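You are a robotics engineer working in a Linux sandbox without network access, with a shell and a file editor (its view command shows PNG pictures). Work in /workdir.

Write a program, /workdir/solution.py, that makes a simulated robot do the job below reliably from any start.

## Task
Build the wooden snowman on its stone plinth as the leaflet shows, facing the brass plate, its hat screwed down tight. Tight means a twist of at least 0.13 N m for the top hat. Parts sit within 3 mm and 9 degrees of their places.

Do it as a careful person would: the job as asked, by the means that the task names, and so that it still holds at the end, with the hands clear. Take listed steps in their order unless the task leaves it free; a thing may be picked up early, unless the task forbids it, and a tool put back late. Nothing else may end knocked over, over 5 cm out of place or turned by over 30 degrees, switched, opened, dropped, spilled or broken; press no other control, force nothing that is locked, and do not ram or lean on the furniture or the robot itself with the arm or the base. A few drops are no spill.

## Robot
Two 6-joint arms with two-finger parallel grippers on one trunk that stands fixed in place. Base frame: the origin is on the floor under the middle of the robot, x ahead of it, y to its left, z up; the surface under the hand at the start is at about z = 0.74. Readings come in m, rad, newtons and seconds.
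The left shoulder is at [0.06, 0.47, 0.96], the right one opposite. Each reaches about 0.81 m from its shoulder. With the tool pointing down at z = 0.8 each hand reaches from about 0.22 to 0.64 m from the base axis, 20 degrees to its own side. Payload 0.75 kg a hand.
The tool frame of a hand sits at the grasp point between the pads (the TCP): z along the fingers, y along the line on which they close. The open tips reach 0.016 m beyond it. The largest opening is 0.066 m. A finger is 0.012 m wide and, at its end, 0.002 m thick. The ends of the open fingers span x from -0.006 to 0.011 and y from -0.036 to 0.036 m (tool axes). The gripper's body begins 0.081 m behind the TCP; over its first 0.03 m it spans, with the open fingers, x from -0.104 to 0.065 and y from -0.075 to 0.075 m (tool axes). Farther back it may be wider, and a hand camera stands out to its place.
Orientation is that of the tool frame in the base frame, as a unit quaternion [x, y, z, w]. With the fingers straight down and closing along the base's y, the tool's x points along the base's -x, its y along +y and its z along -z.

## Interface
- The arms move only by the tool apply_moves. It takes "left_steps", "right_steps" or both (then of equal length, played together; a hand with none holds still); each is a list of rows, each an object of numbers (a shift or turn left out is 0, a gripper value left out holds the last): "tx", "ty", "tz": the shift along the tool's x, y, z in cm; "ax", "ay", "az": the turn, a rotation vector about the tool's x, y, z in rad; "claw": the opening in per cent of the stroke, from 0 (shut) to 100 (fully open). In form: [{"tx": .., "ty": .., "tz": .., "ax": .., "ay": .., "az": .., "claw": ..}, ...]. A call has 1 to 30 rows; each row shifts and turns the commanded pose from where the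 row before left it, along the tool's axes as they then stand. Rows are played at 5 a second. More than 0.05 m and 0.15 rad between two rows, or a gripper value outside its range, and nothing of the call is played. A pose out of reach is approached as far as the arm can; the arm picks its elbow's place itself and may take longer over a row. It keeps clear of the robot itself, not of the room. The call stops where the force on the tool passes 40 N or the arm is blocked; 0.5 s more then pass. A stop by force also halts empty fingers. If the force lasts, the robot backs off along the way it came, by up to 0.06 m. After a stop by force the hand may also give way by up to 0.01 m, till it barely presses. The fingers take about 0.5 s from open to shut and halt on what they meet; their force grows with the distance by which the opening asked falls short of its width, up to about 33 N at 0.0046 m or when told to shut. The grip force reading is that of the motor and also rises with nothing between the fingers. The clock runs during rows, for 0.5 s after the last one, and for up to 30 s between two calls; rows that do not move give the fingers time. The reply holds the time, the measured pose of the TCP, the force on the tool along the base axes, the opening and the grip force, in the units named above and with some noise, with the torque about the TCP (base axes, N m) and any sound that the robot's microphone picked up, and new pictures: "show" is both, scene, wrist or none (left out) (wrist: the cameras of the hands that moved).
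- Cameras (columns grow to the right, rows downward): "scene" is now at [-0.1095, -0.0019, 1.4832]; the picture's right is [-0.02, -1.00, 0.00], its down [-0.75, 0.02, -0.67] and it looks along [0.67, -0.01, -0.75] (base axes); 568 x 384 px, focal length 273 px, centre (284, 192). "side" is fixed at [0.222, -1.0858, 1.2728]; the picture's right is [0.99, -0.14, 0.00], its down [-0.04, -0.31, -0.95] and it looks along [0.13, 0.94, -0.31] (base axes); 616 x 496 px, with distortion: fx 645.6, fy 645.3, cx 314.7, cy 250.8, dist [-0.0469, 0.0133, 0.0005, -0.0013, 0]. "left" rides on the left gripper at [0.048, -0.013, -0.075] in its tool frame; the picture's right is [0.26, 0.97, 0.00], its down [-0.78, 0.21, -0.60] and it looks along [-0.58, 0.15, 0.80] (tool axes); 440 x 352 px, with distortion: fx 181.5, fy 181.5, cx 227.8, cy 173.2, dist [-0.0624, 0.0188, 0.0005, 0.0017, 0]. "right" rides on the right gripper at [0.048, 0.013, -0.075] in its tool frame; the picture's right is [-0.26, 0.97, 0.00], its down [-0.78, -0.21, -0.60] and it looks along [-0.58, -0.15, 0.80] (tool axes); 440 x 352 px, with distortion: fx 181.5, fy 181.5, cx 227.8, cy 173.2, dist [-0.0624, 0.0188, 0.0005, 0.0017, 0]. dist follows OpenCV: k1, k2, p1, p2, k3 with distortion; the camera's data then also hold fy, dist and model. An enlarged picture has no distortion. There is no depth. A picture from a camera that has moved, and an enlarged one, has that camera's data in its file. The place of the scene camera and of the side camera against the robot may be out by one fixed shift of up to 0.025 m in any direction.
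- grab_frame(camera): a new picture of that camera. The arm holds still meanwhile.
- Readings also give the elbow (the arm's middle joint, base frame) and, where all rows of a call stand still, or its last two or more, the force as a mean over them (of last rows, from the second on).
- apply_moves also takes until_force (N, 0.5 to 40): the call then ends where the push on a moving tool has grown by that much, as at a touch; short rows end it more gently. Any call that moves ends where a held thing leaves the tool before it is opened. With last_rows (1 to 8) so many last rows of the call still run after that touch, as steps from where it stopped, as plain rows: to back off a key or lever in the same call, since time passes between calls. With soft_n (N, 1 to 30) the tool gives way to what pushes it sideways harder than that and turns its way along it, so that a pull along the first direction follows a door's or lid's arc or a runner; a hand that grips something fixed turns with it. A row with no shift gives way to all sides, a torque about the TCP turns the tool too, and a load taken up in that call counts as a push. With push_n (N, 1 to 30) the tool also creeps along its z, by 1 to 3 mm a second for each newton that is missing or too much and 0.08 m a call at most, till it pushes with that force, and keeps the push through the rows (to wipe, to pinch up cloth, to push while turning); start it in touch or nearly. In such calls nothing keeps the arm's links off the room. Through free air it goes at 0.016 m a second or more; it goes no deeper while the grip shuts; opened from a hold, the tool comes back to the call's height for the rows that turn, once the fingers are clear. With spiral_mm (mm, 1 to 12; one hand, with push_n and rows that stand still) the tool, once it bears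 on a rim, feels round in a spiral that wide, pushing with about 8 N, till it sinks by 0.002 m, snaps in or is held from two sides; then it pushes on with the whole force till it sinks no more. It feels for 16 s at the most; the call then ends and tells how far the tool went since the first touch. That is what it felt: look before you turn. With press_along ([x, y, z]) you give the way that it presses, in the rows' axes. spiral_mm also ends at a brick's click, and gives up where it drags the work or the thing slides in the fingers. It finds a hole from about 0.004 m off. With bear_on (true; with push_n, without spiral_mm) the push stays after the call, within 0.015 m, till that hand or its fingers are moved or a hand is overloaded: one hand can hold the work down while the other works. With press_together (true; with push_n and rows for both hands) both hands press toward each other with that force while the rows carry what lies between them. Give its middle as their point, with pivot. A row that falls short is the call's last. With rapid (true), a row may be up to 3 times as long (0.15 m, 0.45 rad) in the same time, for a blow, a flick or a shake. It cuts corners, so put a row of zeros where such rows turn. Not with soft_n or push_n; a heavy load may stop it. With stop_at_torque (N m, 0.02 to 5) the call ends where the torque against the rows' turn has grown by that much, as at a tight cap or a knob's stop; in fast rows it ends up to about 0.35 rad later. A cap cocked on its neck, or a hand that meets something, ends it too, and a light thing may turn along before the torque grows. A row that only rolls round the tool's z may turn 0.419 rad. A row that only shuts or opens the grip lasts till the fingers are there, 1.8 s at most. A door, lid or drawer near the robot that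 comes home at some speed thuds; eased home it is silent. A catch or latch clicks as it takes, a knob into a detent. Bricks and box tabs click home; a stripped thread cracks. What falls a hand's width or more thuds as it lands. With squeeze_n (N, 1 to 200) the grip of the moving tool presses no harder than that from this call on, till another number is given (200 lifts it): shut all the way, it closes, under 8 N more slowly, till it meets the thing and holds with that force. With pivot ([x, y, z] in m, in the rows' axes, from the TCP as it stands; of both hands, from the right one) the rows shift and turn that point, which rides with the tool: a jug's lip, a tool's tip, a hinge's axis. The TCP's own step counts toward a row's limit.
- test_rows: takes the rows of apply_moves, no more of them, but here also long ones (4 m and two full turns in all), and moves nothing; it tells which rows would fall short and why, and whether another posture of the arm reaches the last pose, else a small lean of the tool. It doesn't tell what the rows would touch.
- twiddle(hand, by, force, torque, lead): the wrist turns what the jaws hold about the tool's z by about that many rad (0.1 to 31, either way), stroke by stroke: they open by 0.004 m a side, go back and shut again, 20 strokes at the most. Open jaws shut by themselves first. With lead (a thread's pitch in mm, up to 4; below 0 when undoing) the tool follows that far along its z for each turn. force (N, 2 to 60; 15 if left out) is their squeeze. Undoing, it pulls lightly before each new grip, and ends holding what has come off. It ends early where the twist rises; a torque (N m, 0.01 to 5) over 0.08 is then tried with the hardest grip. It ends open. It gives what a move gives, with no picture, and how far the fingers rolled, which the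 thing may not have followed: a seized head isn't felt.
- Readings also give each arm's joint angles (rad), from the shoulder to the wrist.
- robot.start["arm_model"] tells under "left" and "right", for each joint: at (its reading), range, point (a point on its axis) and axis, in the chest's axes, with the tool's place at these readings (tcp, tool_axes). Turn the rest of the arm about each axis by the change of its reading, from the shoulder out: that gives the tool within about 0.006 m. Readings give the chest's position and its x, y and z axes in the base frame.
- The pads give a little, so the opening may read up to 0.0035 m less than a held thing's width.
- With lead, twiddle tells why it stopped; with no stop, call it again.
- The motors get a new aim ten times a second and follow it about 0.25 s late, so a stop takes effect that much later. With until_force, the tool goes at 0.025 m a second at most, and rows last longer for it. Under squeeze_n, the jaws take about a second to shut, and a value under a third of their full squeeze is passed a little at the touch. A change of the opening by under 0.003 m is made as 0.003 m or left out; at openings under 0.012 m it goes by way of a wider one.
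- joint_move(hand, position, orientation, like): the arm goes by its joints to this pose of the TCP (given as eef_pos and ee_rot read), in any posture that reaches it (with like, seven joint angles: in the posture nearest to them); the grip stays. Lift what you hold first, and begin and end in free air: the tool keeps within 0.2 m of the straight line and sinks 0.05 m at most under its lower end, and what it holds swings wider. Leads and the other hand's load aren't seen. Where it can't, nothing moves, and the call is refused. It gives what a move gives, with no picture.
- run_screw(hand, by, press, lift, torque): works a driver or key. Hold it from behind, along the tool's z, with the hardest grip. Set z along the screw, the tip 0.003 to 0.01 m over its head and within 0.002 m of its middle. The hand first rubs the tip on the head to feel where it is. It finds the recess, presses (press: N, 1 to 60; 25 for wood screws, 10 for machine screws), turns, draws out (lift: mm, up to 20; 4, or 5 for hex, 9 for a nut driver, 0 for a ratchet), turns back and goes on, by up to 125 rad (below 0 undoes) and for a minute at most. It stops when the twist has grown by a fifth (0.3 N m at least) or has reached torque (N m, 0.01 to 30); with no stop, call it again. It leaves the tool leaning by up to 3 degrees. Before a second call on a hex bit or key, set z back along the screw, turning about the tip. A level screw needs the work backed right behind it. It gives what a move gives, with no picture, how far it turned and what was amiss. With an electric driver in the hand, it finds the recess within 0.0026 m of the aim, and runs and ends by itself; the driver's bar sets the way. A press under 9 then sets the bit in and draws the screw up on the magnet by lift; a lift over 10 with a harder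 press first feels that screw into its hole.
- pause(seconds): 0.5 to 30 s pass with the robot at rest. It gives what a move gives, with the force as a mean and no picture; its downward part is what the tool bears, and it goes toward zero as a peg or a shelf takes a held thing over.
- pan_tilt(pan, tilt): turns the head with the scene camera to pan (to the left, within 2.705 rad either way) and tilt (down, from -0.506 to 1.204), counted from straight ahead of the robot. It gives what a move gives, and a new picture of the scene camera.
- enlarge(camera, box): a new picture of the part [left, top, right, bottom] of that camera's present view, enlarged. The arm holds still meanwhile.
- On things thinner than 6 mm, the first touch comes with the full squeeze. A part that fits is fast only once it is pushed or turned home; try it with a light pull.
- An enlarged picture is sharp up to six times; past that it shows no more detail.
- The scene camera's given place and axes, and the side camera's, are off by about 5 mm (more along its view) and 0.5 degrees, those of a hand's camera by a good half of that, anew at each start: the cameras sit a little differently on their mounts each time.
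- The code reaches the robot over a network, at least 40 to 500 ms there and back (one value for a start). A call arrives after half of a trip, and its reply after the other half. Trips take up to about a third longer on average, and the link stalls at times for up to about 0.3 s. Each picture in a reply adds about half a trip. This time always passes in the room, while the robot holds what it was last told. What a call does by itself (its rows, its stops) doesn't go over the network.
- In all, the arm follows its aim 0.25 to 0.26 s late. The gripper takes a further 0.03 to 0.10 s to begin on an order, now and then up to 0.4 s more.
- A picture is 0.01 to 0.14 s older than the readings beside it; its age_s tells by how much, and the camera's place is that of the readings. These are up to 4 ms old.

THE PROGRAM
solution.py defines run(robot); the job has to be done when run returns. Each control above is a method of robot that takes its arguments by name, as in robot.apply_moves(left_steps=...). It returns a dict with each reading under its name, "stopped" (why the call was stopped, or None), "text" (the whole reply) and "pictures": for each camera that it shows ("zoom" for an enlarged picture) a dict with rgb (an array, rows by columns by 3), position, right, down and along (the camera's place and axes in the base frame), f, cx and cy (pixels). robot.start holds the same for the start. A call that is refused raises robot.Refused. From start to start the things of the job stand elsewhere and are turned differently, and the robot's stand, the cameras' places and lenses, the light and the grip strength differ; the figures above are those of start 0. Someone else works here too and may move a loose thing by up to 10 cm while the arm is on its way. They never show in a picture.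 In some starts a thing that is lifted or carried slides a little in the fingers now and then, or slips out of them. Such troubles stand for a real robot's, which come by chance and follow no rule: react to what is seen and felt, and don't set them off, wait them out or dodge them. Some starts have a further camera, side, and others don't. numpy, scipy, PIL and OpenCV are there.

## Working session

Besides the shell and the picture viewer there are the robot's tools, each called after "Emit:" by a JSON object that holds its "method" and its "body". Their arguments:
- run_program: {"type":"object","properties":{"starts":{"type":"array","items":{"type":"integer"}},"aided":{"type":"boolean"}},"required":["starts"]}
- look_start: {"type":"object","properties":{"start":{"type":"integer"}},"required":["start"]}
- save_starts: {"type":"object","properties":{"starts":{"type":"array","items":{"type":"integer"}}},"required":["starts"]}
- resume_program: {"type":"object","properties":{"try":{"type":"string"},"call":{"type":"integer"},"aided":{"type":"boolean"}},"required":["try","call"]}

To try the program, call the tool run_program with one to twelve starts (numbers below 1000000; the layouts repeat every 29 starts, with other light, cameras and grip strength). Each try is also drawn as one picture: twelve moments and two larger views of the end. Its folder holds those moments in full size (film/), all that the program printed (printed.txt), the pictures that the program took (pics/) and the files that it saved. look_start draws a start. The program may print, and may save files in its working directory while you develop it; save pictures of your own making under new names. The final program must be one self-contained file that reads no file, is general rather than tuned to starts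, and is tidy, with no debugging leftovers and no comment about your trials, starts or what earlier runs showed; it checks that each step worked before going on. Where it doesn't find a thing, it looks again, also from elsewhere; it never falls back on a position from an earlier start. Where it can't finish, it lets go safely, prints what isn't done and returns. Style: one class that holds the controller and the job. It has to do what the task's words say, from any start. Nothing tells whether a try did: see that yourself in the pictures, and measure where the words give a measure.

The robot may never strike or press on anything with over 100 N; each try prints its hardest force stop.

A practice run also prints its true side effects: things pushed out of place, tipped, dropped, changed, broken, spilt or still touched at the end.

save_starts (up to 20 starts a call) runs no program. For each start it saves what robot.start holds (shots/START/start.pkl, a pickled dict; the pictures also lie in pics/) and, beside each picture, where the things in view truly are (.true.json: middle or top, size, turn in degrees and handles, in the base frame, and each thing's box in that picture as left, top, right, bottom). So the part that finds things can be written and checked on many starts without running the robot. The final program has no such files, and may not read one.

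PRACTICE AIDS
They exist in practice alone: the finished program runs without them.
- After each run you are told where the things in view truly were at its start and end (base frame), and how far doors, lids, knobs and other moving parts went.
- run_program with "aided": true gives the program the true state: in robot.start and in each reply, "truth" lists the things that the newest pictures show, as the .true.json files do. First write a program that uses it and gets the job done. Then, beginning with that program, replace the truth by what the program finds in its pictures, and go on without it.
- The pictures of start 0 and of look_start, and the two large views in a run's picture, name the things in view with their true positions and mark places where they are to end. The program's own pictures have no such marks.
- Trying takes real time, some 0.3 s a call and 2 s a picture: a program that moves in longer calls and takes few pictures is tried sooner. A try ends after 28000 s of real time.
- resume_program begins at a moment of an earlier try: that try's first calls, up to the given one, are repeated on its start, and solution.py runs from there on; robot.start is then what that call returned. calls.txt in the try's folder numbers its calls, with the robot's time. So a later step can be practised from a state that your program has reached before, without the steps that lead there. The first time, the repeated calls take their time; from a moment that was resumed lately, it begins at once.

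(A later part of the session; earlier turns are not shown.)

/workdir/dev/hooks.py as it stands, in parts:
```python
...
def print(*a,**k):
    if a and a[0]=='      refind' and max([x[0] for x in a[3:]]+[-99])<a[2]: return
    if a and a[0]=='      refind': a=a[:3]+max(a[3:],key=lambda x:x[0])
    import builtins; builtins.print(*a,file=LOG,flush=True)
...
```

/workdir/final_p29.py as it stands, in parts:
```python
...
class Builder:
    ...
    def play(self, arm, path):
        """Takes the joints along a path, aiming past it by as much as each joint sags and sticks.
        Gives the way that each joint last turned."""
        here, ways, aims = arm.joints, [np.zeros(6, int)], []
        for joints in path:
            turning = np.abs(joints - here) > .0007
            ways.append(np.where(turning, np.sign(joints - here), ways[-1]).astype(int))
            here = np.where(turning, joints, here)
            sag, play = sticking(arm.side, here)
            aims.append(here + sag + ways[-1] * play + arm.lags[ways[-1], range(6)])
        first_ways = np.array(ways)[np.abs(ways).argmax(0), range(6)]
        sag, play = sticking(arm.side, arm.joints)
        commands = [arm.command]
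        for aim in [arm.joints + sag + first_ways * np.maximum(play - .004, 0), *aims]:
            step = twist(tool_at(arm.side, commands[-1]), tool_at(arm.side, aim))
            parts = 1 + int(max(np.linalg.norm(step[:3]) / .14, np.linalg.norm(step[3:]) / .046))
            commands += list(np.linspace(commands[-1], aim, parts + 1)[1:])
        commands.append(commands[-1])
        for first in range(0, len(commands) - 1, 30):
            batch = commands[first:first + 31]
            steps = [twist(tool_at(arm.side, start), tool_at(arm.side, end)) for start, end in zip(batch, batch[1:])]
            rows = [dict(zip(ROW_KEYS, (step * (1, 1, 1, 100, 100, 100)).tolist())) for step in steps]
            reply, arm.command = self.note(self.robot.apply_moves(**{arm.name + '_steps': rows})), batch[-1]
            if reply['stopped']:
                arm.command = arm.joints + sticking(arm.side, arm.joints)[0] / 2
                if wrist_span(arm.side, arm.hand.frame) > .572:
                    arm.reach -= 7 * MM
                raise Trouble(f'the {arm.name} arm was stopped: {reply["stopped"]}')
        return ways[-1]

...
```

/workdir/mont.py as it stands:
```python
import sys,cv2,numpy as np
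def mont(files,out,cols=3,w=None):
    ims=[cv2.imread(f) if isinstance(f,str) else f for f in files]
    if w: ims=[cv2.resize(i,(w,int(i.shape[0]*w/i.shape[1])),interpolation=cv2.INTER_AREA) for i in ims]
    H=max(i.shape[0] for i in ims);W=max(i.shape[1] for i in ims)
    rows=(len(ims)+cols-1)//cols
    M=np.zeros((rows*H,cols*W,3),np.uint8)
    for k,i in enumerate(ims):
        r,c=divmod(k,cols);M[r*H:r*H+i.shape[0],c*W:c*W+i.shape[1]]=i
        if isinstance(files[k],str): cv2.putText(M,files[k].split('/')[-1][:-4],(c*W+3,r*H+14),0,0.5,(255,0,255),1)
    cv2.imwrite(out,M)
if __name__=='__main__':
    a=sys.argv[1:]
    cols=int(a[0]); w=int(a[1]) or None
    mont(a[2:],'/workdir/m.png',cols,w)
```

Emit:
{"method": "run_program", "body": {"starts": [138,141,117,118,119,120,122,123,124,125,126,128]}}

```text
start 138: the program ran to its end; ended at 1539 s after 930 calls; force stops 0; side effects: none; picture: runs/054_start138/film.png
truly, at the start (base frame, m): stone plinth middle [0.455, 0.058, 0.834], turned 2.0 degrees; large snowball middle [0.308, 0.224, 0.766], turned -107.0 degrees; buttoned snowball middle [0.389, 0.216, 0.762], turned -178.0 degrees; snowman head middle [0.54, 0.196, 0.758], turned 32.0 degrees; scarf ring middle [0.309, 0.323, 0.744], turned -172.0 degrees; earmuff band middle [0.377, -0.134, 0.783], turned -97.0 degrees; carrot nose middle [0.252, -0.083, 0.788], turned -97.0 degrees; mitten arm middle [0.331, -0.093, 0.784], turned -97.0 degrees; mitten arm middle [0.322, -0.162, 0.784], turned -97.0 degrees; toy broom middle [0.433, -0.106, 0.806], turned -97.0 degrees; tall fir tree middle [0.426, -0.175, 0.798], turned -97.0 degrees; top hat middle [0.298, 0.14, 0.756], turned -164.0 degrees; trimmings block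 middle [0.351, -0.131, 0.771], turned -97.0 degrees; leaflet middle [0.716, 0.1, 0.873], turned -85.0 degrees
truly, at the end (base frame, m): stone plinth middle [0.455, 0.058, 0.834], turned 2.0 degrees; large snowball middle [0.454, 0.073, 0.798], turned 1.0 degrees; buttoned snowball middle [0.454, 0.072, 0.845], turned 4.0 degrees; snowman head middle [0.454, 0.072, 0.894], turned -2.0 degrees; scarf ring middle [0.454, 0.072, 0.871], turned 3.0 degrees; earmuff band middle [0.454, 0.072, 0.9], turned -179.0 degrees; carrot nose middle [0.453, 0.041, 0.899], turned 16.0 degrees; mitten arm middle [0.416, 0.069, 0.866], turned 6.0 degrees; mitten arm middle [0.492, 0.075, 0.866], turned 7.0 degrees; toy broom middle [0.388, 0.023, 0.814], turned -88.0 degrees; tall fir tree middle [0.524, 0.027, 0.806], turned 3.0 degrees; top hat middle [0.454, 0.072, 0.932], turned -106.0 degrees; big white pom-pom middle [0.53, -0.457, 0.778], turned -90.0 degrees; big green pom-pom middle [0.53, -0.523, 0.778], turned -90.0 degrees; big red pom-pom middle [0.595, -0.457, 0.778], turned -90.0 degrees; big white pom-pom middle [0.595, -0.523, 0.778], turned -90.0 degrees
Starting afresh: the buttoned ball is not where it was.
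Starting afresh: the fingers do not get around the hat.
The snowman is built and its hat is tight.

start 141: the program ran to its end; ended at 1982 s after 978 calls; force stops 0; side effects: none; picture: runs/054_start141/film.png
truly, at the start (base frame, m): stone plinth middle [0.417, 0.099, 0.834], turned 34.0 degrees; large snowball middle [0.388, 0.276, 0.766], turned -89.0 degrees; buttoned snowball middle [0.349, 0.362, 0.762], turned -90.0 degrees; snowman head middle [0.472, 0.261, 0.758], turned -54.0 degrees; scarf ring middle [0.259, 0.265, 0.744], turned 114.0 degrees; earmuff band middle [0.378, -0.151, 0.783], turned -108.0 degrees; carrot nose middle [0.265, -0.078, 0.788], turned -108.0 degrees; mitten arm middle [0.34, -0.102, 0.784], turned -108.0 degrees; mitten arm middle [0.319, -0.169, 0.784], turned -108.0 degrees; toy broom middle [0.438, -0.134, 0.806], turned -108.0 degrees; tall fir tree middle [0.419, -0.201, 0.798], turned -108.0 degrees; top hat middle [0.478, 0.344, 0.756], turned 115.0 degrees; trimmings block middle [0.354, -0.143, 0.771], turned -108.0 degrees; leaflet middle [0.69, 0.089, 0.873], turned -94.0 degrees
truly, at the end (base frame, m): stone plinth middle [0.417, 0.099, 0.834], turned 34.0 degrees; large snowball middle [0.409, 0.111, 0.798], turned 124.0 degrees; buttoned snowball middle [0.409, 0.111, 0.845], turned 34.0 degrees; snowman head middle [0.409, 0.111, 0.894], turned 33.0 degrees; scarf ring middle [0.409, 0.111, 0.871], turned -147.0 degrees; earmuff band middle [0.409, 0.111, 0.9], turned -148.0 degrees; carrot nose middle [0.426, 0.085, 0.899], turned 50.0 degrees; mitten arm middle [0.377, 0.09, 0.866], turned 27.0 degrees; mitten arm middle [0.441, 0.133, 0.866], turned 36.0 degrees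; toy broom middle [0.379, 0.031, 0.814], turned -106.0 degrees; tall fir tree middle [0.492, 0.108, 0.806], turned 79.0 degrees; top hat middle [0.409, 0.111, 0.932], turned -123.0 degrees; big white pom-pom middle [0.53, -0.457, 0.778], turned -90.0 degrees; big green pom-pom middle [0.53, -0.523, 0.778], turned -90.0 degrees; big red pom-pom middle [0.595, -0.457, 0.778], turned -90.0 degrees; big white pom-pom middle [0.595, -0.523, 0.778], turned -90.0 degrees
Starting afresh: the head does not go in.
The snowman is built and its hat is tight.

start 117: the program ran to its end; ended at 1782 s after 1004 calls; force stops 0; side effects: none; picture: runs/054_start117/film.png
truly, at the start (base frame, m): stone plinth middle [0.416, -0.114, 0.834], turned -176.0 degrees; large snowball middle [0.333, 0.01, 0.766], turned 178.0 degrees; buttoned snowball middle [0.365, 0.085, 0.762], turned -81.0 degrees; snowman head middle [0.329, 0.209, 0.758], turned 9.0 degrees; scarf ring middle [0.399, 0.188, 0.744], turned 123.0 degrees; earmuff band middle [0.446, -0.31, 0.783], turned -81.0 degrees; carrot nose middle [0.312, -0.297, 0.788], turned -81.0 degrees; mitten arm middle [0.39, -0.284, 0.784], turned -81.0 degrees; mitten arm middle [0.401, -0.353, 0.784], turned -81.0 degrees; toy broom middle [0.492, -0.268, 0.806], turned -81.0 degrees; tall fir tree middle [0.505, -0.336, 0.798], turned -81.0 degrees; top hat middle [0.496, 0.06, 0.756], turned 51.0 degrees; trimmings block middle [0.42, -0.314, 0.771], turned -81.0 degrees; leaflet middle [0.683, -0.089, 0.873], turned -94.0 degrees; big white pom-pom middle [0.53, -0.657, 0.778], turned -90.0 degrees; big red pom-pom middle [0.595, -0.657, 0.778], turned -90.0 degrees
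truly, at the end (base frame, m): stone plinth middle [0.416, -0.114, 0.834], turned -176.0 degrees; large snowball middle [0.417, -0.128, 0.798], turned -87.0 degrees; buttoned snowball middle [0.417, -0.128, 0.845], turned -176.0 degrees; snowman head middle [0.417, -0.128, 0.894], turned -177.0 degrees; scarf ring middle [0.417, -0.128, 0.871], turned -177.0 degrees; earmuff band middle [0.417, -0.128, 0.9], turned -177.0 degrees; carrot nose middle [0.415, -0.096, 0.899], turned -171.0 degrees; mitten arm middle [0.455, -0.124, 0.866], turned -175.0 degrees; mitten arm middle [0.378, -0.129, 0.866], turned -169.0 degrees; toy broom middle [0.481, -0.074, 0.814], turned -101.0 degrees; tall fir tree middle [0.346, -0.084, 0.806], turned -27.0 degrees; top hat middle [0.417, -0.128, 0.932], turned 51.0 degrees; trimmings block middle [0.416, -0.317, 0.771], turned -81.0 degrees; big white pom-pom middle [0.53, -0.657, 0.778], turned -90.0 degrees
Starting afresh: no clear way for the left arm.
Starting afresh: no clear way for the left arm.
Starting afresh: no clear way for the left arm.
Starting afresh: no clear way for the left arm.
The snowman is built and its hat is tight.

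start 118: the program ran to its end; ended at 1768 s after 1031 calls; force stops 0; side effects: none; picture: runs/054_start118/film.png
truly, at the start (base frame, m): stone plinth middle [0.405, 0.121, 0.834], turned -94.0 degrees; large snowball middle [0.275, 0.191, 0.766], turned -101.0 degrees; buttoned snowball middle [0.369, 0.37, 0.762], turned 13.0 degrees; snowman head middle [0.474, 0.282, 0.758], turned 48.0 degrees; scarf ring middle [0.372, 0.294, 0.744], turned -160.0 degrees; earmuff band middle [0.362, -0.137, 0.783], turned -95.0 degrees; carrot nose middle [0.235, -0.092, 0.788], turned -95.0 degrees; mitten arm middle [0.314, -0.098, 0.784], turned -95.0 degrees; mitten arm middle [0.308, -0.168, 0.784], turned -95.0 degrees; toy broom middle [0.416, -0.108, 0.806], turned -95.0 degrees; tall fir tree middle [0.413, -0.177, 0.798], turned -95.0 degrees; top hat middle [0.54, 0.183, 0.756], turned -75.0 degrees; trimmings block middle [0.336, -0.135, 0.771], turned -95.0 degrees
truly, at the end (base frame, m): stone plinth middle [0.406, 0.122, 0.834], turned -94.0 degrees; large snowball middle [0.42, 0.121, 0.798], turned -95.0 degrees; buttoned snowball middle [0.42, 0.121, 0.845], turned -94.0 degrees; snowman head middle [0.42, 0.121, 0.894], turned -95.0 degrees; scarf ring middle [0.42, 0.121, 0.871], turned -5.0 degrees; earmuff band middle [0.42, 0.121, 0.9], turned -95.0 degrees; carrot nose middle [0.389, 0.123, 0.899], turned -112.0 degrees; mitten arm middle [0.423, 0.159, 0.866], turned -107.0 degrees; mitten arm middle [0.417, 0.082, 0.866], turned -101.0 degrees; toy broom middle [0.377, 0.192, 0.814], turned 174.0 degrees; tall fir tree middle [0.367, 0.056, 0.806], turned -18.0 degrees; top hat middle [0.42, 0.121, 0.932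], turned -119.0 degrees; big white pom-pom middle [0.53, -0.457, 0.778], turned -90.0 degrees; big green pom-pom middle [0.53, -0.523, 0.778], turned -90.0 degrees; big red pom-pom middle [0.595, -0.457, 0.778], turned -90.0 degrees; big white pom-pom middle [0.595, -0.523, 0.778], turned -90.0 degrees
Starting afresh: the large ball is not where it was.
Starting afresh: the plinth is not where it was.
The snowman is built and its hat is tight.

start 119: the program ran to its end; ended at 1621 s after 882 calls; force stops 0; side effects: none; picture: runs/054_start119/film.png
truly, at the start (base frame, m): stone plinth middle [0.304, 0.054, 0.834], turned -107.0 degrees; large snowball middle [0.369, 0.303, 0.766], turned 71.0 degrees; buttoned snowball middle [0.474, 0.246, 0.762], turned -30.0 degrees; snowman head middle [0.468, 0.166, 0.758], turned 30.0 degrees; scarf ring middle [0.332, 0.214, 0.744], turned -99.0 degrees; earmuff band middle [0.383, -0.178, 0.783], turned -106.0 degrees; carrot nose middle [0.267, -0.109, 0.788], turned -106.0 degrees; mitten arm middle [0.343, -0.13, 0.784], turned -106.0 degrees; mitten arm middle [0.324, -0.198, 0.784], turned -106.0 degrees; toy broom middle [0.442, -0.159, 0.806], turned -106.0 degrees; tall fir tree middle [0.425, -0.226, 0.798], turned -106.0 degrees; top hat middle [0.241, 0.249, 0.756], turned 83.0 degrees; trimmings block middle [0.358, -0.171, 0.771], turned -106.0 degrees; leaflet middle [0.625, -0.026, 0.873], turned -94.0 degrees
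truly, at the end (base frame, m): stone plinth middle [0.303, 0.054, 0.834], turned -108.0 degrees; large snowball middle [0.316, 0.049, 0.798], turned 72.0 degrees; buttoned snowball middle [0.317, 0.05, 0.845], turned -108.0 degrees; snowman head middle [0.317, 0.05, 0.894], turned -109.0 degrees; scarf ring middle [0.317, 0.05, 0.871], turned 72.0 degrees; earmuff band middle [0.317, 0.049, 0.9], turned -109.0 degrees; carrot nose middle [0.287, 0.059, 0.899], turned -111.0 degrees; mitten arm middle [0.329, 0.086, 0.866], turned -110.0 degrees; mitten arm middle [0.305, 0.013, 0.866], turned -103.0 degrees; toy broom middle [0.292, 0.129, 0.814], turned -169.0 degrees; tall fir tree middle [0.249, 0.0, 0.806], turned -35.0 degrees; top hat middle [0.316, 0.049, 0.932], turned 107.0 degrees; big white pom-pom middle [0.48, -0.507, 0.778], turned -90.0 degrees; big green pom-pom middle [0.48, -0.573, 0.778], turned -90.0 degrees; big red pom-pom middle [0.545, -0.507, 0.778], turned -90.0 degrees; big white pom-pom middle [0.545, -0.573, 0.778], turned -90.0 degrees
The snowman is built and its hat is tight.

start 120: the program ran to its end; ended at 977 s after 562 calls; force stops 0; side effects: none; picture: runs/054_start120/film.png
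truly, at the start (base frame, m): stone plinth middle [0.393, -0.097, 0.834], turned -92.0 degrees; large snowball middle [0.269, 0.088, 0.766], turned -85.0 degrees; buttoned snowball middle [0.523, 0.168, 0.762], turned 121.0 degrees; snowman head middle [0.419, 0.177, 0.758], turned -11.0 degrees; scarf ring middle [0.538, -0.035, 0.744], turned -170.0 degrees; earmuff band middle [0.403, -0.289, 0.783], turned -86.0 degrees; carrot nose middle [0.271, -0.262, 0.788], turned -86.0 degrees; mitten arm middle [0.35, -0.257, 0.784], turned -86.0 degrees; mitten arm middle [0.354, -0.327, 0.784], turned -86.0 degrees; toy broom middle [0.453, -0.252, 0.806], turned -86.0 degrees; tall fir tree middle [0.459, -0.32, 0.798], turned -86.0 degrees; top hat middle [0.347, 0.089, 0.756], turned -84.0 degrees; trimmings block middle [0.377, -0.291, 0.771], turned -86.0 degrees; big white pom-pom middle [0.53, -0.657, 0.778], turned -90.0 degrees; big red pom-pom middle [0.595, -0.657, 0.778], turned -90.0 degrees; leaflet middle [0.725, -0.125, 0.873], turned -102.0 degrees
truly, at the end (base frame, m): stone plinth middle [0.393, -0.097, 0.834], turned -92.0 degrees; large snowball middle [0.407, -0.098, 0.798], turned 178.0 degrees; buttoned snowball middle [0.407, -0.098, 0.846], turned -91.0 degrees; snowman head middle [0.407, -0.098, 0.894], turned -90.0 degrees; scarf ring middle [0.407, -0.098, 0.871], turned 88.0 degrees; earmuff band middle [0.403, -0.289, 0.783], turned -86.0 degrees; carrot nose middle [0.375, -0.098, 0.899], turned -91.0 degrees; mitten arm middle [0.599, 0.171, 0.746], turned 154.0 degrees; mitten arm middle [0.405, -0.136, 0.866], turned -87.0 degrees; toy broom middle [0.452, -0.252, 0.806], turned -86.0 degrees; tall fir tree middle [0.459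, -0.32, 0.798], turned -86.0 degrees; top hat middle [0.347, 0.089, 0.756], turned -84.0 degrees; trimmings block middle [0.377, -0.291, 0.771], turned -86.0 degrees; big white pom-pom middle [0.53, -0.657, 0.778], turned -90.0 degrees
Starting afresh: the buttoned ball is not where it was.
Starting afresh: no clear way for the left arm.
Starting afresh: no clear way for the left arm.
Starting afresh: no clear way for the left arm.
Starting afresh: no clear way for the left arm.
Starting afresh: no clear way for the left arm.
Starting afresh: no clear way for the left arm.
Starting afresh: no clear way for the left arm.
Starting afresh: no clear way for the left arm.
Starting afresh: no clear way for the left arm.
Starting afresh: no clear way for the left arm.
Starting afresh: no clear way for the left arm.
Starting afresh: no clear way for the left arm.
Giving up: no clear way for the left arm.
Starting afresh: the right arm was stopped: stopped in row 15 (right hand): the held thing left the tool; the commanded pose is now the measured one.
Not done: right arm not in place; earmuffs not in place; hat not in place; tree not in place; broom not in place; hat not screwed tight.

start 122: the program ran to its end; ended at 1844 s after 955 calls; force stops 0; side effects: none; picture: runs/054_start122/film.png
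truly, at the start (base frame, m): stone plinth middle [0.358, 0.1, 0.834], turned -93.0 degrees; large snowball middle [0.574, 0.369, 0.766], turned -8.0 degrees; buttoned snowball middle [0.317, 0.273, 0.762], turned -177.0 degrees; snowman head middle [0.505, 0.128, 0.758], turned -53.0 degrees; scarf ring middle [0.444, 0.368, 0.744], turned 175.0 degrees; earmuff band middle [0.432, -0.093, 0.783], turned -92.0 degrees; carrot nose middle [0.303, -0.053, 0.788], turned -92.0 degrees; mitten arm middle [0.383, -0.056, 0.784], turned -92.0 degrees; mitten arm middle [0.38, -0.126, 0.784], turned -92.0 degrees; toy broom middle [0.485, -0.061, 0.806], turned -92.0 degrees; tall fir tree middle [0.485, -0.13, 0.798], turned -92.0 degrees; top hat middle [0.475, 0.295, 0.756], turned 135.0 degrees; trimmings block middle [0.406, -0.092, 0.771], turned -92.0 degrees; leaflet middle [0.706, 0.09, 0.873], turned -102.0 degrees; big white pom-pom middle [0.53, -0.457, 0.778], turned -90.0 degrees
truly, at the end (base frame, m): stone plinth middle [0.358, 0.1, 0.834], turned -93.0 degrees; large snowball middle [0.372, 0.099, 0.798], turned 87.0 degrees; buttoned snowball middle [0.372, 0.099, 0.845], turned -93.0 degrees; snowman head middle [0.372, 0.099, 0.894], turned -94.0 degrees; scarf ring middle [0.372, 0.099, 0.871], turned -3.0 degrees; earmuff band middle [0.372, 0.1, 0.9], turned -94.0 degrees; carrot nose middle [0.34, 0.101, 0.899], turned -110.0 degrees; mitten arm middle [0.374, 0.137, 0.866], turned -92.0 degrees; mitten arm middle [0.371, 0.061, 0.866], turned -87.0 degrees; toy broom middle [0.326, 0.169, 0.814], turned -89.0 degrees; tall fir tree middle [0.321, 0.034, 0.806], turned -152.0 degrees; top hat middle [0.372, 0.099, 0.932], turned -135.0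 degrees; big white pom-pom middle [0.53, -0.457, 0.778], turned -90.0 degrees; big green pom-pom middle [0.53, -0.523, 0.778], turned -90.0 degrees; big red pom-pom middle [0.595, -0.457, 0.778], turned -90.0 degrees; big white pom-pom middle [0.595, -0.523, 0.778], turned -90.0 degrees
Starting afresh: the large ball does not go in.
The snowman is built and its hat is tight.

start 123: the program ran to its end; ended at 1508 s after 885 calls; force stops 0; side effects: none; picture: runs/054_start123/film.png
truly, at the start (base frame, m): stone plinth middle [0.423, 0.073, 0.834], turned -85.0 degrees; large snowball middle [0.334, 0.248, 0.766], turned 17.0 degrees; buttoned snowball middle [0.506, 0.253, 0.762], turned 26.0 degrees; snowman head middle [0.562, 0.139, 0.758], turned 57.0 degrees; scarf ring middle [0.515, 0.344, 0.744], turned -85.0 degrees; earmuff band middle [0.464, -0.185, 0.783], turned -75.0 degrees; carrot nose middle [0.329, -0.185, 0.788], turned -75.0 degrees; mitten arm middle [0.406, -0.164, 0.784], turned -75.0 degrees; mitten arm middle [0.424, -0.232, 0.784], turned -75.0 degrees; toy broom middle [0.506, -0.139, 0.806], turned -75.0 degrees; tall fir tree middle [0.526, -0.205, 0.798], turned -75.0 degrees; top hat middle [0.578, 0.02, 0.756], turned 125.0 degrees; trimmings block middle [0.439, -0.192, 0.771], turned -75.0 degrees
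truly, at the end (base frame, m): stone plinth middle [0.423, 0.073, 0.834], turned -85.0 degrees; large snowball middle [0.437, 0.074, 0.798], turned 5.0 degrees; buttoned snowball middle [0.436, 0.074, 0.845], turned -84.0 degrees; snowman head middle [0.436, 0.074, 0.894], turned -85.0 degrees; scarf ring middle [0.436, 0.074, 0.871], turned 5.0 degrees; earmuff band middle [0.436, 0.074, 0.9], turned -86.0 degrees; carrot nose middle [0.405, 0.072, 0.899], turned -91.0 degrees; mitten arm middle [0.433, 0.113, 0.866], turned -77.0 degrees; mitten arm middle [0.439, 0.036, 0.866], turned -83.0 degrees; toy broom middle [0.384, 0.136, 0.814], turned 2.0 degrees; tall fir tree middle [0.395, 0.003, 0.806], turned -40.0 degrees; top hat middle [0.437, 0.074, 0.932], turned 83.0 degrees; big white pom-pom middle [0.58, -0.507, 0.778], turned -90.0 degrees; big green pom-pom middle [0.58, -0.573, 0.778], turned -90.0 degrees
Starting afresh: the broom sticks in the block.
The snowman is built and its hat is tight.

start 124: the program ran to its end; ended at 1469 s after 846 calls; force stops 1, the hardest at 40 N; side effects: none; picture: runs/054_start124/film.png
truly, at the start (base frame, m): stone plinth middle [0.38, 0.004, 0.834], turned -95.0 degrees; large snowball middle [0.53, 0.086, 0.766], turned 96.0 degrees; buttoned snowball middle [0.281, 0.258, 0.762], turned -157.0 degrees; snowman head middle [0.432, 0.276, 0.758], turned -5.0 degrees; scarf ring middle [0.363, 0.207, 0.744], turned -68.0 degrees; earmuff band middle [0.437, -0.24, 0.783], turned -106.0 degrees; carrot nose middle [0.321, -0.17, 0.788], turned -106.0 degrees; mitten arm middle [0.397, -0.192, 0.784], turned -106.0 degrees; mitten arm middle [0.378, -0.259, 0.784], turned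 -106.0 degrees; toy broom middle [0.496, -0.221, 0.806], turned -106.0 degrees; tall fir tree middle [0.479, -0.288, 0.798], turned -106.0 degrees; top hat middle [0.511, 0.186, 0.756], turned 107.0 degrees; trimmings block middle [0.412, -0.233, 0.771], turned -106.0 degrees; leaflet middle [0.697, -0.02, 0.873], turned -86.0 degrees
truly, at the end (base frame, m): stone plinth middle [0.38, 0.004, 0.834], turned -95.0 degrees; large snowball middle [0.394, 0.002, 0.798], turned 174.0 degrees; buttoned snowball middle [0.394, 0.002, 0.845], turned -95.0 degrees; snowman head middle [0.394, 0.002, 0.894], turned -96.0 degrees; scarf ring middle [0.394, 0.002, 0.871], turned -95.0 degrees; earmuff band middle [0.394, 0.002, 0.9], turned -97.0 degrees; carrot nose middle [0.363, 0.006, 0.899], turned 91.0 degrees; mitten arm middle [0.397, 0.041, 0.866], turned -91.0 degrees; mitten arm middle [0.39, -0.036, 0.866], turned -97.0 degrees; toy broom middle [0.354, 0.075, 0.814], turned -60.0 degrees; tall fir tree middle [0.34, -0.061, 0.806], turned -35.0 degrees; top hat middle [0.394, 0.002, 0.932], turned 109.0 degrees; big white pom-pom middle [0.53, -0.557, 0.778], turned -90.0 degrees; big green pom-pom middle [0.53, -0.623, 0.778], turned -90.0 degrees; big red pom-pom middle [0.595, -0.557, 0.778], turned -90.0 degrees
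Starting afresh: the large ball is not where it was.
The snowman is built and its hat is tight.

start 125: the program ran to its end; ended at 1474 s after 854 calls; force stops 0; side effects: none; picture: runs/054_start125/film.png
truly, at the start (base frame, m): stone plinth middle [0.363, 0.113, 0.834], turned -76.0 degrees; large snowball middle [0.415, 0.4, 0.766], turned -172.0 degrees; buttoned snowball middle [0.281, 0.383, 0.762], turned -9.0 degrees; snowman head middle [0.516, 0.19, 0.758], turned -17.0 degrees; scarf ring middle [0.415, 0.276, 0.744], turned 92.0 degrees; earmuff band middle [0.389, -0.106, 0.783], turned -70.0 degrees; carrot nose middle [0.255, -0.118, 0.788], turned -70.0 degrees; mitten arm middle [0.329, -0.091, 0.784], turned -70.0 degrees; mitten arm middle [0.354, -0.157, 0.784], turned -70.0 degrees; toy broom middle [0.426, -0.057, 0.806], turned -70.0 degrees; tall fir tree middle [0.452, -0.121, 0.798], turned -70.0 degrees; top hat middle [0.622, 0.255, 0.756], turned 131.0 degrees; trimmings block middle [0.365, -0.115, 0.771], turned -70.0 degrees; leaflet middle [0.692, -0.017, 0.873], turned -83.0 degrees
truly, at the end (base frame, m): stone plinth middle [0.363, 0.113, 0.834], turned -76.0 degrees; large snowball middle [0.377, 0.116, 0.798], turned 14.0 degrees; buttoned snowball middle [0.377, 0.117, 0.845], turned -76.0 degrees; snowman head middle [0.377, 0.117, 0.894], turned -77.0 degrees; scarf ring middle [0.377, 0.117, 0.871], turned -77.0 degrees; earmuff band middle [0.377, 0.116, 0.9], turned -78.0 degrees; carrot nose middle [0.347, 0.109, 0.899], turned -95.0 degrees; mitten arm middle [0.368, 0.154, 0.866], turned -84.0 degrees; mitten arm middle [0.387, 0.079, 0.866], turned -72.0 degrees; toy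 broom middle [0.314, 0.172, 0.814], turned -151.0 degrees; tall fir tree middle [0.347, 0.039, 0.806], turned 59.0 degrees; top hat middle [0.377, 0.116, 0.932], turned 12.0 degrees; big white pom-pom middle [0.53, -0.457, 0.778], turned -90.0 degrees; big green pom-pom middle [0.53, -0.523, 0.778], turned -90.0 degrees; big red pom-pom middle [0.595, -0.457, 0.778], turned -90.0 degrees; big white pom-pom middle [0.595, -0.523, 0.778], turned -90.0 degrees
The snowman is built and its hat is tight.

start 126: the program ran to its end; ended at 1517 s after 722 calls; force stops 0; side effects: none; picture: runs/054_start126/film.png
truly, at the start (base frame, m): stone plinth middle [0.298, 0.054, 0.834], turned -105.0 degrees; large snowball middle [0.277, 0.224, 0.766], turned -86.0 degrees; buttoned snowball middle [0.261, 0.333, 0.762], turned 74.0 degrees; snowman head middle [0.476, 0.304, 0.758], turned -137.0 degrees; scarf ring middle [0.457, 0.21, 0.744], turned 2.0 degrees; earmuff band middle [0.384, -0.161, 0.783], turned -90.0 degrees; carrot nose middle [0.254, -0.126, 0.788], turned -90.0 degrees; mitten arm middle [0.333, -0.126, 0.784], turned -90.0 degrees; mitten arm middle [0.333, -0.196, 0.784], turned -90.0 degrees; toy broom middle [0.436, -0.127, 0.806], turned -90.0 degrees; tall fir tree middle [0.438, -0.196, 0.798], turned -90.0 degrees; top hat middle [0.366, 0.227, 0.756], turned 108.0 degrees; trimmings block middle [0.358, -0.161, 0.771], turned -90.0 degrees; leaflet middle [0.642, 0.124, 0.873], turned -96.0 degrees
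truly, at the end (base frame, m): stone plinth middle [0.298, 0.054, 0.834], turned -105.0 degrees; large snowball middle [0.312, 0.051, 0.798], turned -106.0 degrees; buttoned snowball middle [0.311, 0.051, 0.845], turned -105.0 degrees; snowman head middle [0.311, 0.051, 0.894], turned -105.0 degrees; scarf ring middle [0.311, 0.051, 0.871], turned -15.0 degrees; earmuff band middle [0.311, 0.051, 0.9], turned -106.0 degrees; carrot nose middle [0.281, 0.059, 0.899], turned -112.0 degrees; mitten arm middle [0.322, 0.088, 0.866], turned -112.0 degrees; mitten arm middle [0.302, 0.013, 0.866], turned -106.0 degrees; toy broom middle [0.282, 0.129, 0.814], turned -96.0 degrees; tall fir tree middle [0.248, -0.003, 0.806], turned -29.0 degrees; top hat middle [0.311, 0.051, 0.932], turned -170.0 degrees; big white pom-pom middle [0.48, -0.507, 0.778], turned -90.0 degrees; big green pom-pom middle [0.48, -0.573, 0.778], turned -90.0 degrees; big red pom-pom middle [0.545, -0.507, 0.778], turned -90.0 degrees; big white pom-pom middle [0.545, -0.573, 0.778], turned -90.0 degrees
The snowman is built and its hat is tight.

start 128: the program ran to its end; ended at 2048 s after 943 calls; force stops 0; side effects: none; picture: runs/054_start128/film.png
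truly, at the start (base frame, m): stone plinth middle [0.371, 0.11, 0.834], turned -5.0 degrees; large snowball middle [0.327, 0.266, 0.766], turned -44.0 degrees; buttoned snowball middle [0.427, 0.328, 0.762], turned 64.0 degrees; snowman head middle [0.548, 0.11, 0.758], turned -66.0 degrees; scarf ring middle [0.512, 0.33, 0.744], turned -143.0 degrees; earmuff band middle [0.376, -0.069, 0.783], turned -88.0 degrees; carrot nose middle [0.244, -0.04, 0.788], turned -88.0 degrees; mitten arm middle [0.324, -0.037, 0.784], turned -88.0 degrees; mitten arm middle [0.327, -0.107, 0.784], turned -88.0 degrees; toy broom middle [0.426, -0.033, 0.806], turned -88.0 degrees; tall fir tree middle [0.431, -0.102, 0.798], turned -88.0 degrees; top hat middle [0.535, 0.237, 0.756], turned 113.0 degrees; trimmings block middle [0.35, -0.071, 0.771], turned -88.0 degrees; big white pom-pom middle [0.53, -0.457, 0.778], turned -90.0 degrees
truly, at the end (base frame, m): stone plinth middle [0.371, 0.11, 0.834], turned -5.0 degrees; large snowball middle [0.372, 0.124, 0.798], turned 87.0 degrees; buttoned snowball middle [0.372, 0.124, 0.846], turned -5.0 degrees; snowman head middle [0.372, 0.124, 0.894], turned -5.0 degrees; scarf ring middle [0.372, 0.124, 0.871], turned -95.0 degrees; earmuff band middle [0.396, -0.077, 0.775], turned -156.0 degrees; carrot nose middle [0.37, 0.093, 0.899], turned 1.0 degrees; mitten arm middle [0.334, 0.128, 0.866], turned 4.0 degrees; mitten arm middle [0.411, 0.12, 0.866], turned -10.0 degrees; toy broom middle [0.436, -0.038, 0.806], turned -88.0 degrees; tall fir tree middle [0.437, -0.104, 0.798], turned -88.0 degrees; top hat middle [0.535, 0.237, 0.756], turned 113.0 degrees; big white pom-pom middle [0.53, -0.457, 0.778], turned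 -90.0 degrees; big green pom-pom middle [0.53, -0.523, 0.778], turned -90.0 degrees; big red pom-pom middle [0.595, -0.457, 0.778], turned -90.0 degrees; big white pom-pom middle [0.595, -0.523, 0.778], turned -90.0 degrees
Starting afresh: no clear way for the right arm.
Starting afresh: no clear way for the right arm.
Starting afresh: no clear way for the right arm.
Starting afresh: a pose is out of the left arm's reach.
Starting afresh: the earmuffs is not where it was.
Starting afresh: the earmuffs is not where it was.
Starting afresh: the earmuffs lies otherwise than it did.
Starting afresh: the earmuffs is not where it was.
Starting afresh: the earmuffs is not in the fingers.
Starting afresh: a pose is out of the left arm's reach.
Starting afresh: the earmuffs lies otherwise than it did.
Starting afresh: the earmuffs is not in the fingers.
Starting afresh: the earmuffs is not in the fingers.
Starting afresh: the earmuffs is not where it was.
Starting afresh: the earmuffs is not where it was.
Giving up: the earmuffs is not where it was.
Not done: earmuffs not in place; hat not in place; tree not in place; broom not in place; hat not screwed tight.
```

```bash
cd /workdir; ls runs/054_start128/pics | grep -c png; ls runs/054_start128/pics | sed -n 1,12p; ls runs/054_start128; grep -n pan_tilt runs/054_start128/calls.txt | tr '\n' ';'; echo; grep -n pan_tilt runs/054_start120/calls.txt | tr '\n' ';'; cat runs/054_start128/printed.txt | head -3
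```

```text
422
000_left.json
000_left.png
000_right.json
000_right.png
000_scene.json
000_scene.png
000_side.json
000_side.png
007_scene.json
007_scene.png
008_zoom.json
008_zoom.png
calls.txt
film
film.png
pics
printed.txt
solution.py
5:5 13.8 s pan_tilt;234:234 497.2 s pan_tilt;252:252 533.0 s pan_tilt;270:270 569.6 s pan_tilt;642:642 1340.6 s pan_tilt;666:666 1388.8 s pan_tilt;698:698 1472.0 s pan_tilt;722:722 1531.8 s pan_tilt;743:743 1582.5 s pan_tilt;784:784 1678.6 s pan_tilt;811:811 1740.3 s pan_tilt;832:832 1789.8 s pan_tilt;866:866 1861.6 s pan_tilt;894:894 1923.5 s pan_tilt;921:921 1982.2 s pan_tilt;
5:5 12.1 s pan_tilt;118:118 258.4 s pan_tilt;394:394 679.6 s pan_tilt;411:411 709.1 s pan_tilt;425:425 734.0 s pan_tilt;439:439 759.4 s pan_tilt;453:453 784.8 s pan_tilt;467:467 810.4 s pan_tilt;481:481 835.9 s pan_tilt;496:496 863.2 s pan_tilt;511:511 889.6 s pan_tilt;525:525 914.8 s pan_tilt;540:540 940.8 s pan_tilt;556:556 976.8 s pan_tilt;Starting afresh: no clear way for the right arm.
Starting afresh: no clear way for the right arm.
Starting afresh: no clear way for the right arm.
```

View /workdir/runs/054_start128/film.png

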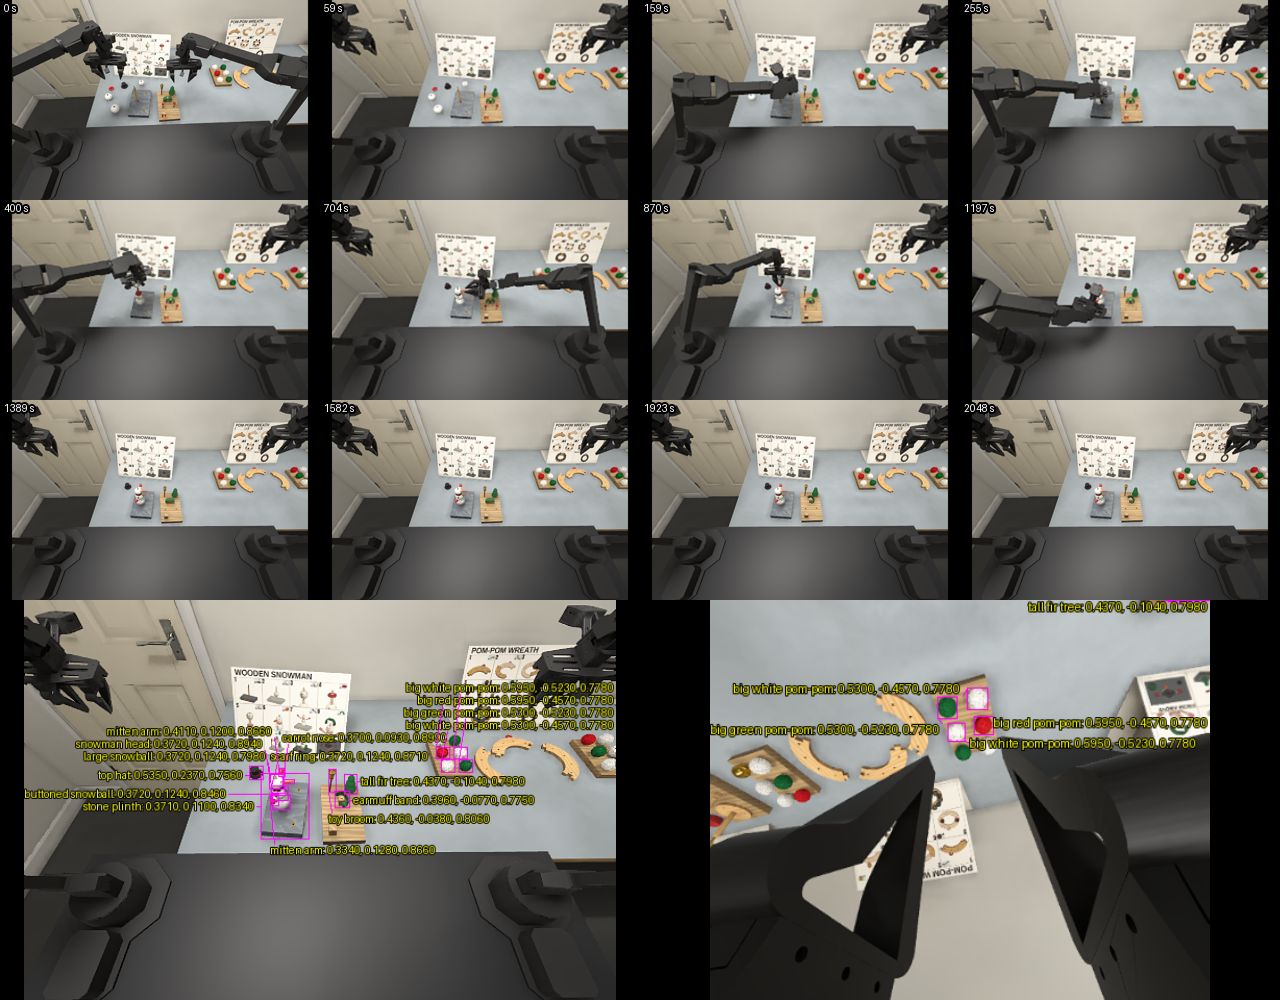

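```bash
cd /workdir; sed -n 612,700p runs/054_start128/calls.txt | awk '{printf "%s:%s(%s) ",$1,$4,$2}' | sed 's/apply_moves/mv/g;s/enlarge/E/g'; echo; ls runs/054_start128/pics | grep png | tr '\n' ' ' | cut -c1-200; echo; python3 - <<'E'
import glob,json
fs=sorted(glob.glob('/workdir/runs/054_start128/pics/*_zoom.json'))
print(open(fs[200]).read()[:500])
for f in fs:
    j=json.load(open(f))
    t=j.get('time_s',j.get('time'))
    n=int(f.split('/')[-1][:3])
    if 600<=n<=745: print(n,[round(x,3) for x in j['position']] if 'position' in j else '',end='; ')
E
```

```text
612:mv(1240.9) 613:mv(1246.7) 614:E(1247.1) 615:E(1248.0) 616:mv(1250.4) 617:mv(1257.7) 618:mv(1261.1) 619:E(1261.5) 620:E(1262.3) 621:mv(1273.1) 622:mv(1279.6) 623:joint_move(1280.8) 624:mv(1282.4) 625:mv(1288.3) 626:E(1288.8) 627:mv(1306.2) 628:joint_move(1307.5) 629:mv(1308.8) 630:mv(1316.0) 631:mv(1318.2) 632:E(1318.6) 633:mv(1321.1) 634:E(1321.6) 635:mv(1323.9) 636:E(1324.4) 637:mv(1326.2) 638:mv(1328.7) 639:mv(1335.9) 640:mv(1338.0) 641:joint_move(1339.2) 642:pan_tilt(1340.6) 643:E(1341.3) 644:E(1342.0) 645:E(1342.6) 646:E(1343.3) 647:E(1343.9) 648:E(1344.6) 649:E(1345.2) 650:E(1345.9) 651:mv(1347.8) 652:mv(1353.7) 653:E(1354.2) 654:mv(1361.3) 655:mv(1367.0) 656:E(1367.4) 657:mv(1370.0) 658:E(1370.5) 659:mv(1372.8) 660:E(1373.2) 661:mv(1375.2) 662:mv(1377.8) 663:mv(1385.0) 664:mv(1386.1) 665:joint_move(1387.3) 666:pan_tilt(1388.8) 667:E(1389.4) 668:E(1390.1) 669:E(1390.7) 670:E(1391.3) 671:E(1392.0) 672:E(1392.6) 673:E(1393.3) 674:E(1393.9) 675:mv(1396.0) 676:mv(1403.1) 677:mv(1405.3) 678:E(1405.7) 679:mv(1413.3) 680:mv(1415.4) 681:joint_move(1416.6) 682:mv(1418.0) 683:mv(1423.9) 684:E(1424.3) 685:mv(1440.5) 686:joint_move(1441.7) 687:mv(1443.1) 688:mv(1450.3) 689:mv(1452.4) 690:E(1452.8) 691:mv(1455.4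) 692:E(1456.0) 693:mv(1457.9) 694:mv(1460.5) 695:mv(1467.6) 696:mv(1469.3) 697:joint_move(1470.5) 698:pan_tilt(1472.0) 699:E(1472.6) 700:E(1473.3) 
000_left.png 000_right.png 000_scene.png 000_side.png 007_scene.png 008_zoom.png 009_zoom.png 010_zoom.png 011_zoom.png 012_zoom.png 013_zoom.png 014_zoom.png 015_zoom.png 017_zoom.png 019_zoom.png 02

{"position": [0.2482, 0.0544, 0.9211], "right": [-0.6229, -0.0061, -0.7823], "down": [-0.71, 0.4242, 0.562], "along": [0.3285, 0.9055, -0.2686], "f": 172.1, "cx": 229.2, "cy": 172.6, "age_s": 0.055}
601 [0.421, 0.176, 0.96]; 605 [0.413, 0.181, 0.958]; 607 [0.415, 0.184, 0.956]; 610 [0.417, 0.187, 0.955]; 613 [0.432, 0.212, 0.987]; 616 [0.435, 0.208, 0.99]; 618 [0.426, 0.193, 0.969]; 620 [0.42, 0.183, 0.956]; 622 [0.419, 0.183, 0.955]; 626 [0.414, 0.183, 0.956]; 628 [0.417, 0.18, 0.957]; 630 [0.419, 0.177, 0.959]; 633 [0.436, 0.197, 0.993]; 637 [0.53, 0.171, 0.991]; 638 [0.531, 0.171, 0.991]; 643 [0.178, 0.144, 0.944]; 644 [0.178, 0.144, 0.944]; 648 [0.273, 0.084, 0.992]; 650 [0.291, 0.092, 0.972]; 652 [0.301, 0.097, 0.958]; 654 [0.302, 0.097, 0.96]; 658 [0.314, 0.106, 0.969]; 660 [0.312, 0.11, 0.969]; 662 [0.308, 0.116, 0.969]; 665 [0.282, 0.11, 1.005]; 668 [0.527, 0.161, 0.999]; 669 [0.527, 0.161, 0.999]; 674 [0.186, 0.155, 0.948]; 675 [0.186, 0.155, 0.948]; 681 [0.372, -0.067, 0.977]; 687 [0.27, -0.087, 0.87]; 689 [0.29, -0.079, 0.852]; 691 [0.298, -0.08, 0.836]; 699 [-0.118, -0.0, 1.473]; 700 [-0.118, -0.0, 1.473]; 701 [-0.118, -0.0, 1.473]; 702 [-0.118, -0.0, 1.473]; 703 [-0.118, -0.0, 1.473]; 704 [-0.118, -0.0, 1.473]; 705 [-0.118, -0.0, 1.473]; 706 [-0.118, -0.0, 1.473]; 709 [0.371, -0.061, 0.981]; 712 [0.253, -0.073, 0.848]; 714 [0.27, -0.069, 0.828]; 716 [0.281, -0.066, 0.812]; 723 [-0.118, -0.0, 1.473]; 724 [-0.118, -0.0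, 1.473]; 725 [-0.118, -0.0, 1.473]; 726 [-0.118, -0.0, 1.473]; 727 [-0.118, -0.0, 1.473]; 728 [-0.118, -0.0, 1.473]; 729 [-0.118, -0.0, 1.473]; 730 [-0.118, -0.0, 1.473]; 734 [0.413, 0.021, 0.968]; 740 [0.37, -0.062, 0.982]; 
```

```bash
cd /workdir; P=runs/054_start128/pics; python3 - <<'E'
import glob,json
for f in sorted(glob.glob('/workdir/runs/054_start128/pics/*_zoom.json')):
    j=json.load(open(f)); n=int(f.split('/')[-1].split('_')[0])
    if 740<=n<=960 and j['position'][0]>0: print(n,[round(x,3) for x in j['position']],end='; ')
E
L=$(ls $P/*_zoom.png | sort -t/ -k4 -n | python3 -c "
import sys,json
for l in sys.stdin:
    l=l.strip(); n=int(l.split('/')[-1].split('_')[0]); j=json.load(open(l[:-3]+'json'))
    if 681<=n<=835 and j['position'][0]>0: print(l)
" | head -24); echo $L | sed 's#runs/054_start128/pics/##g'; python3 mont.py 6 320 $L
```

```text
740 [0.37, -0.062, 0.982]; 746 [0.272, -0.077, 0.876]; 748 [0.285, -0.074, 0.85]; 766 [0.409, -0.057, 0.982]; 769 [0.369, -0.062, 0.985]; 775 [0.268, -0.077, 0.874]; 790 [0.37, -0.062, 0.984]; 796 [0.28, -0.074, 0.888]; 812 [0.413, 0.023, 0.969]; 818 [0.369, -0.062, 0.984]; 824 [0.269, -0.065, 0.866]; 826 [0.286, -0.063, 0.853]; 828 [0.3, -0.063, 0.854]; 830 [0.3, -0.07, 0.85]; 832 [0.294, -0.037, 0.826]; 834 [0.304, -0.021, 0.821]; 853 [0.369, -0.064, 0.986]; 859 [0.276, -0.019, 0.857]; 861 [0.293, -0.026, 0.837]; 863 [0.303, -0.032, 0.819]; 880 [0.373, -0.066, 0.982]; 886 [0.303, -0.061, 0.928]; 901 [0.375, -0.072, 0.979]; 907 [0.273, -0.092, 0.896]; 909 [0.287, -0.096, 0.877]; 911 [0.3, -0.105, 0.861]; 913 [0.3, -0.099, 0.861]; 915 [0.29, -0.081, 0.846]; 917 [0.285, -0.069, 0.838]; 935 [0.387, -0.068, 0.979]; 941 [0.387, 0.007, 0.92]; 943 [0.396, -0.002, 0.897]; 945 [0.405, -0.003, 0.881]; 681_zoom.png 687_zoom.png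 689_zoom.png 691_zoom.png 709_zoom.png 712_zoom.png 714_zoom.png 716_zoom.png 734_zoom.png 740_zoom.png 746_zoom.png 748_zoom.png 766_zoom.png 769_zoom.png 775_zoom.png 790_zoom.png 796_zoom.png 812_zoom.png 818_zoom.png 824_zoom.png 826_zoom.png 828_zoom.png 830_zoom.png 832_zoom.png
```

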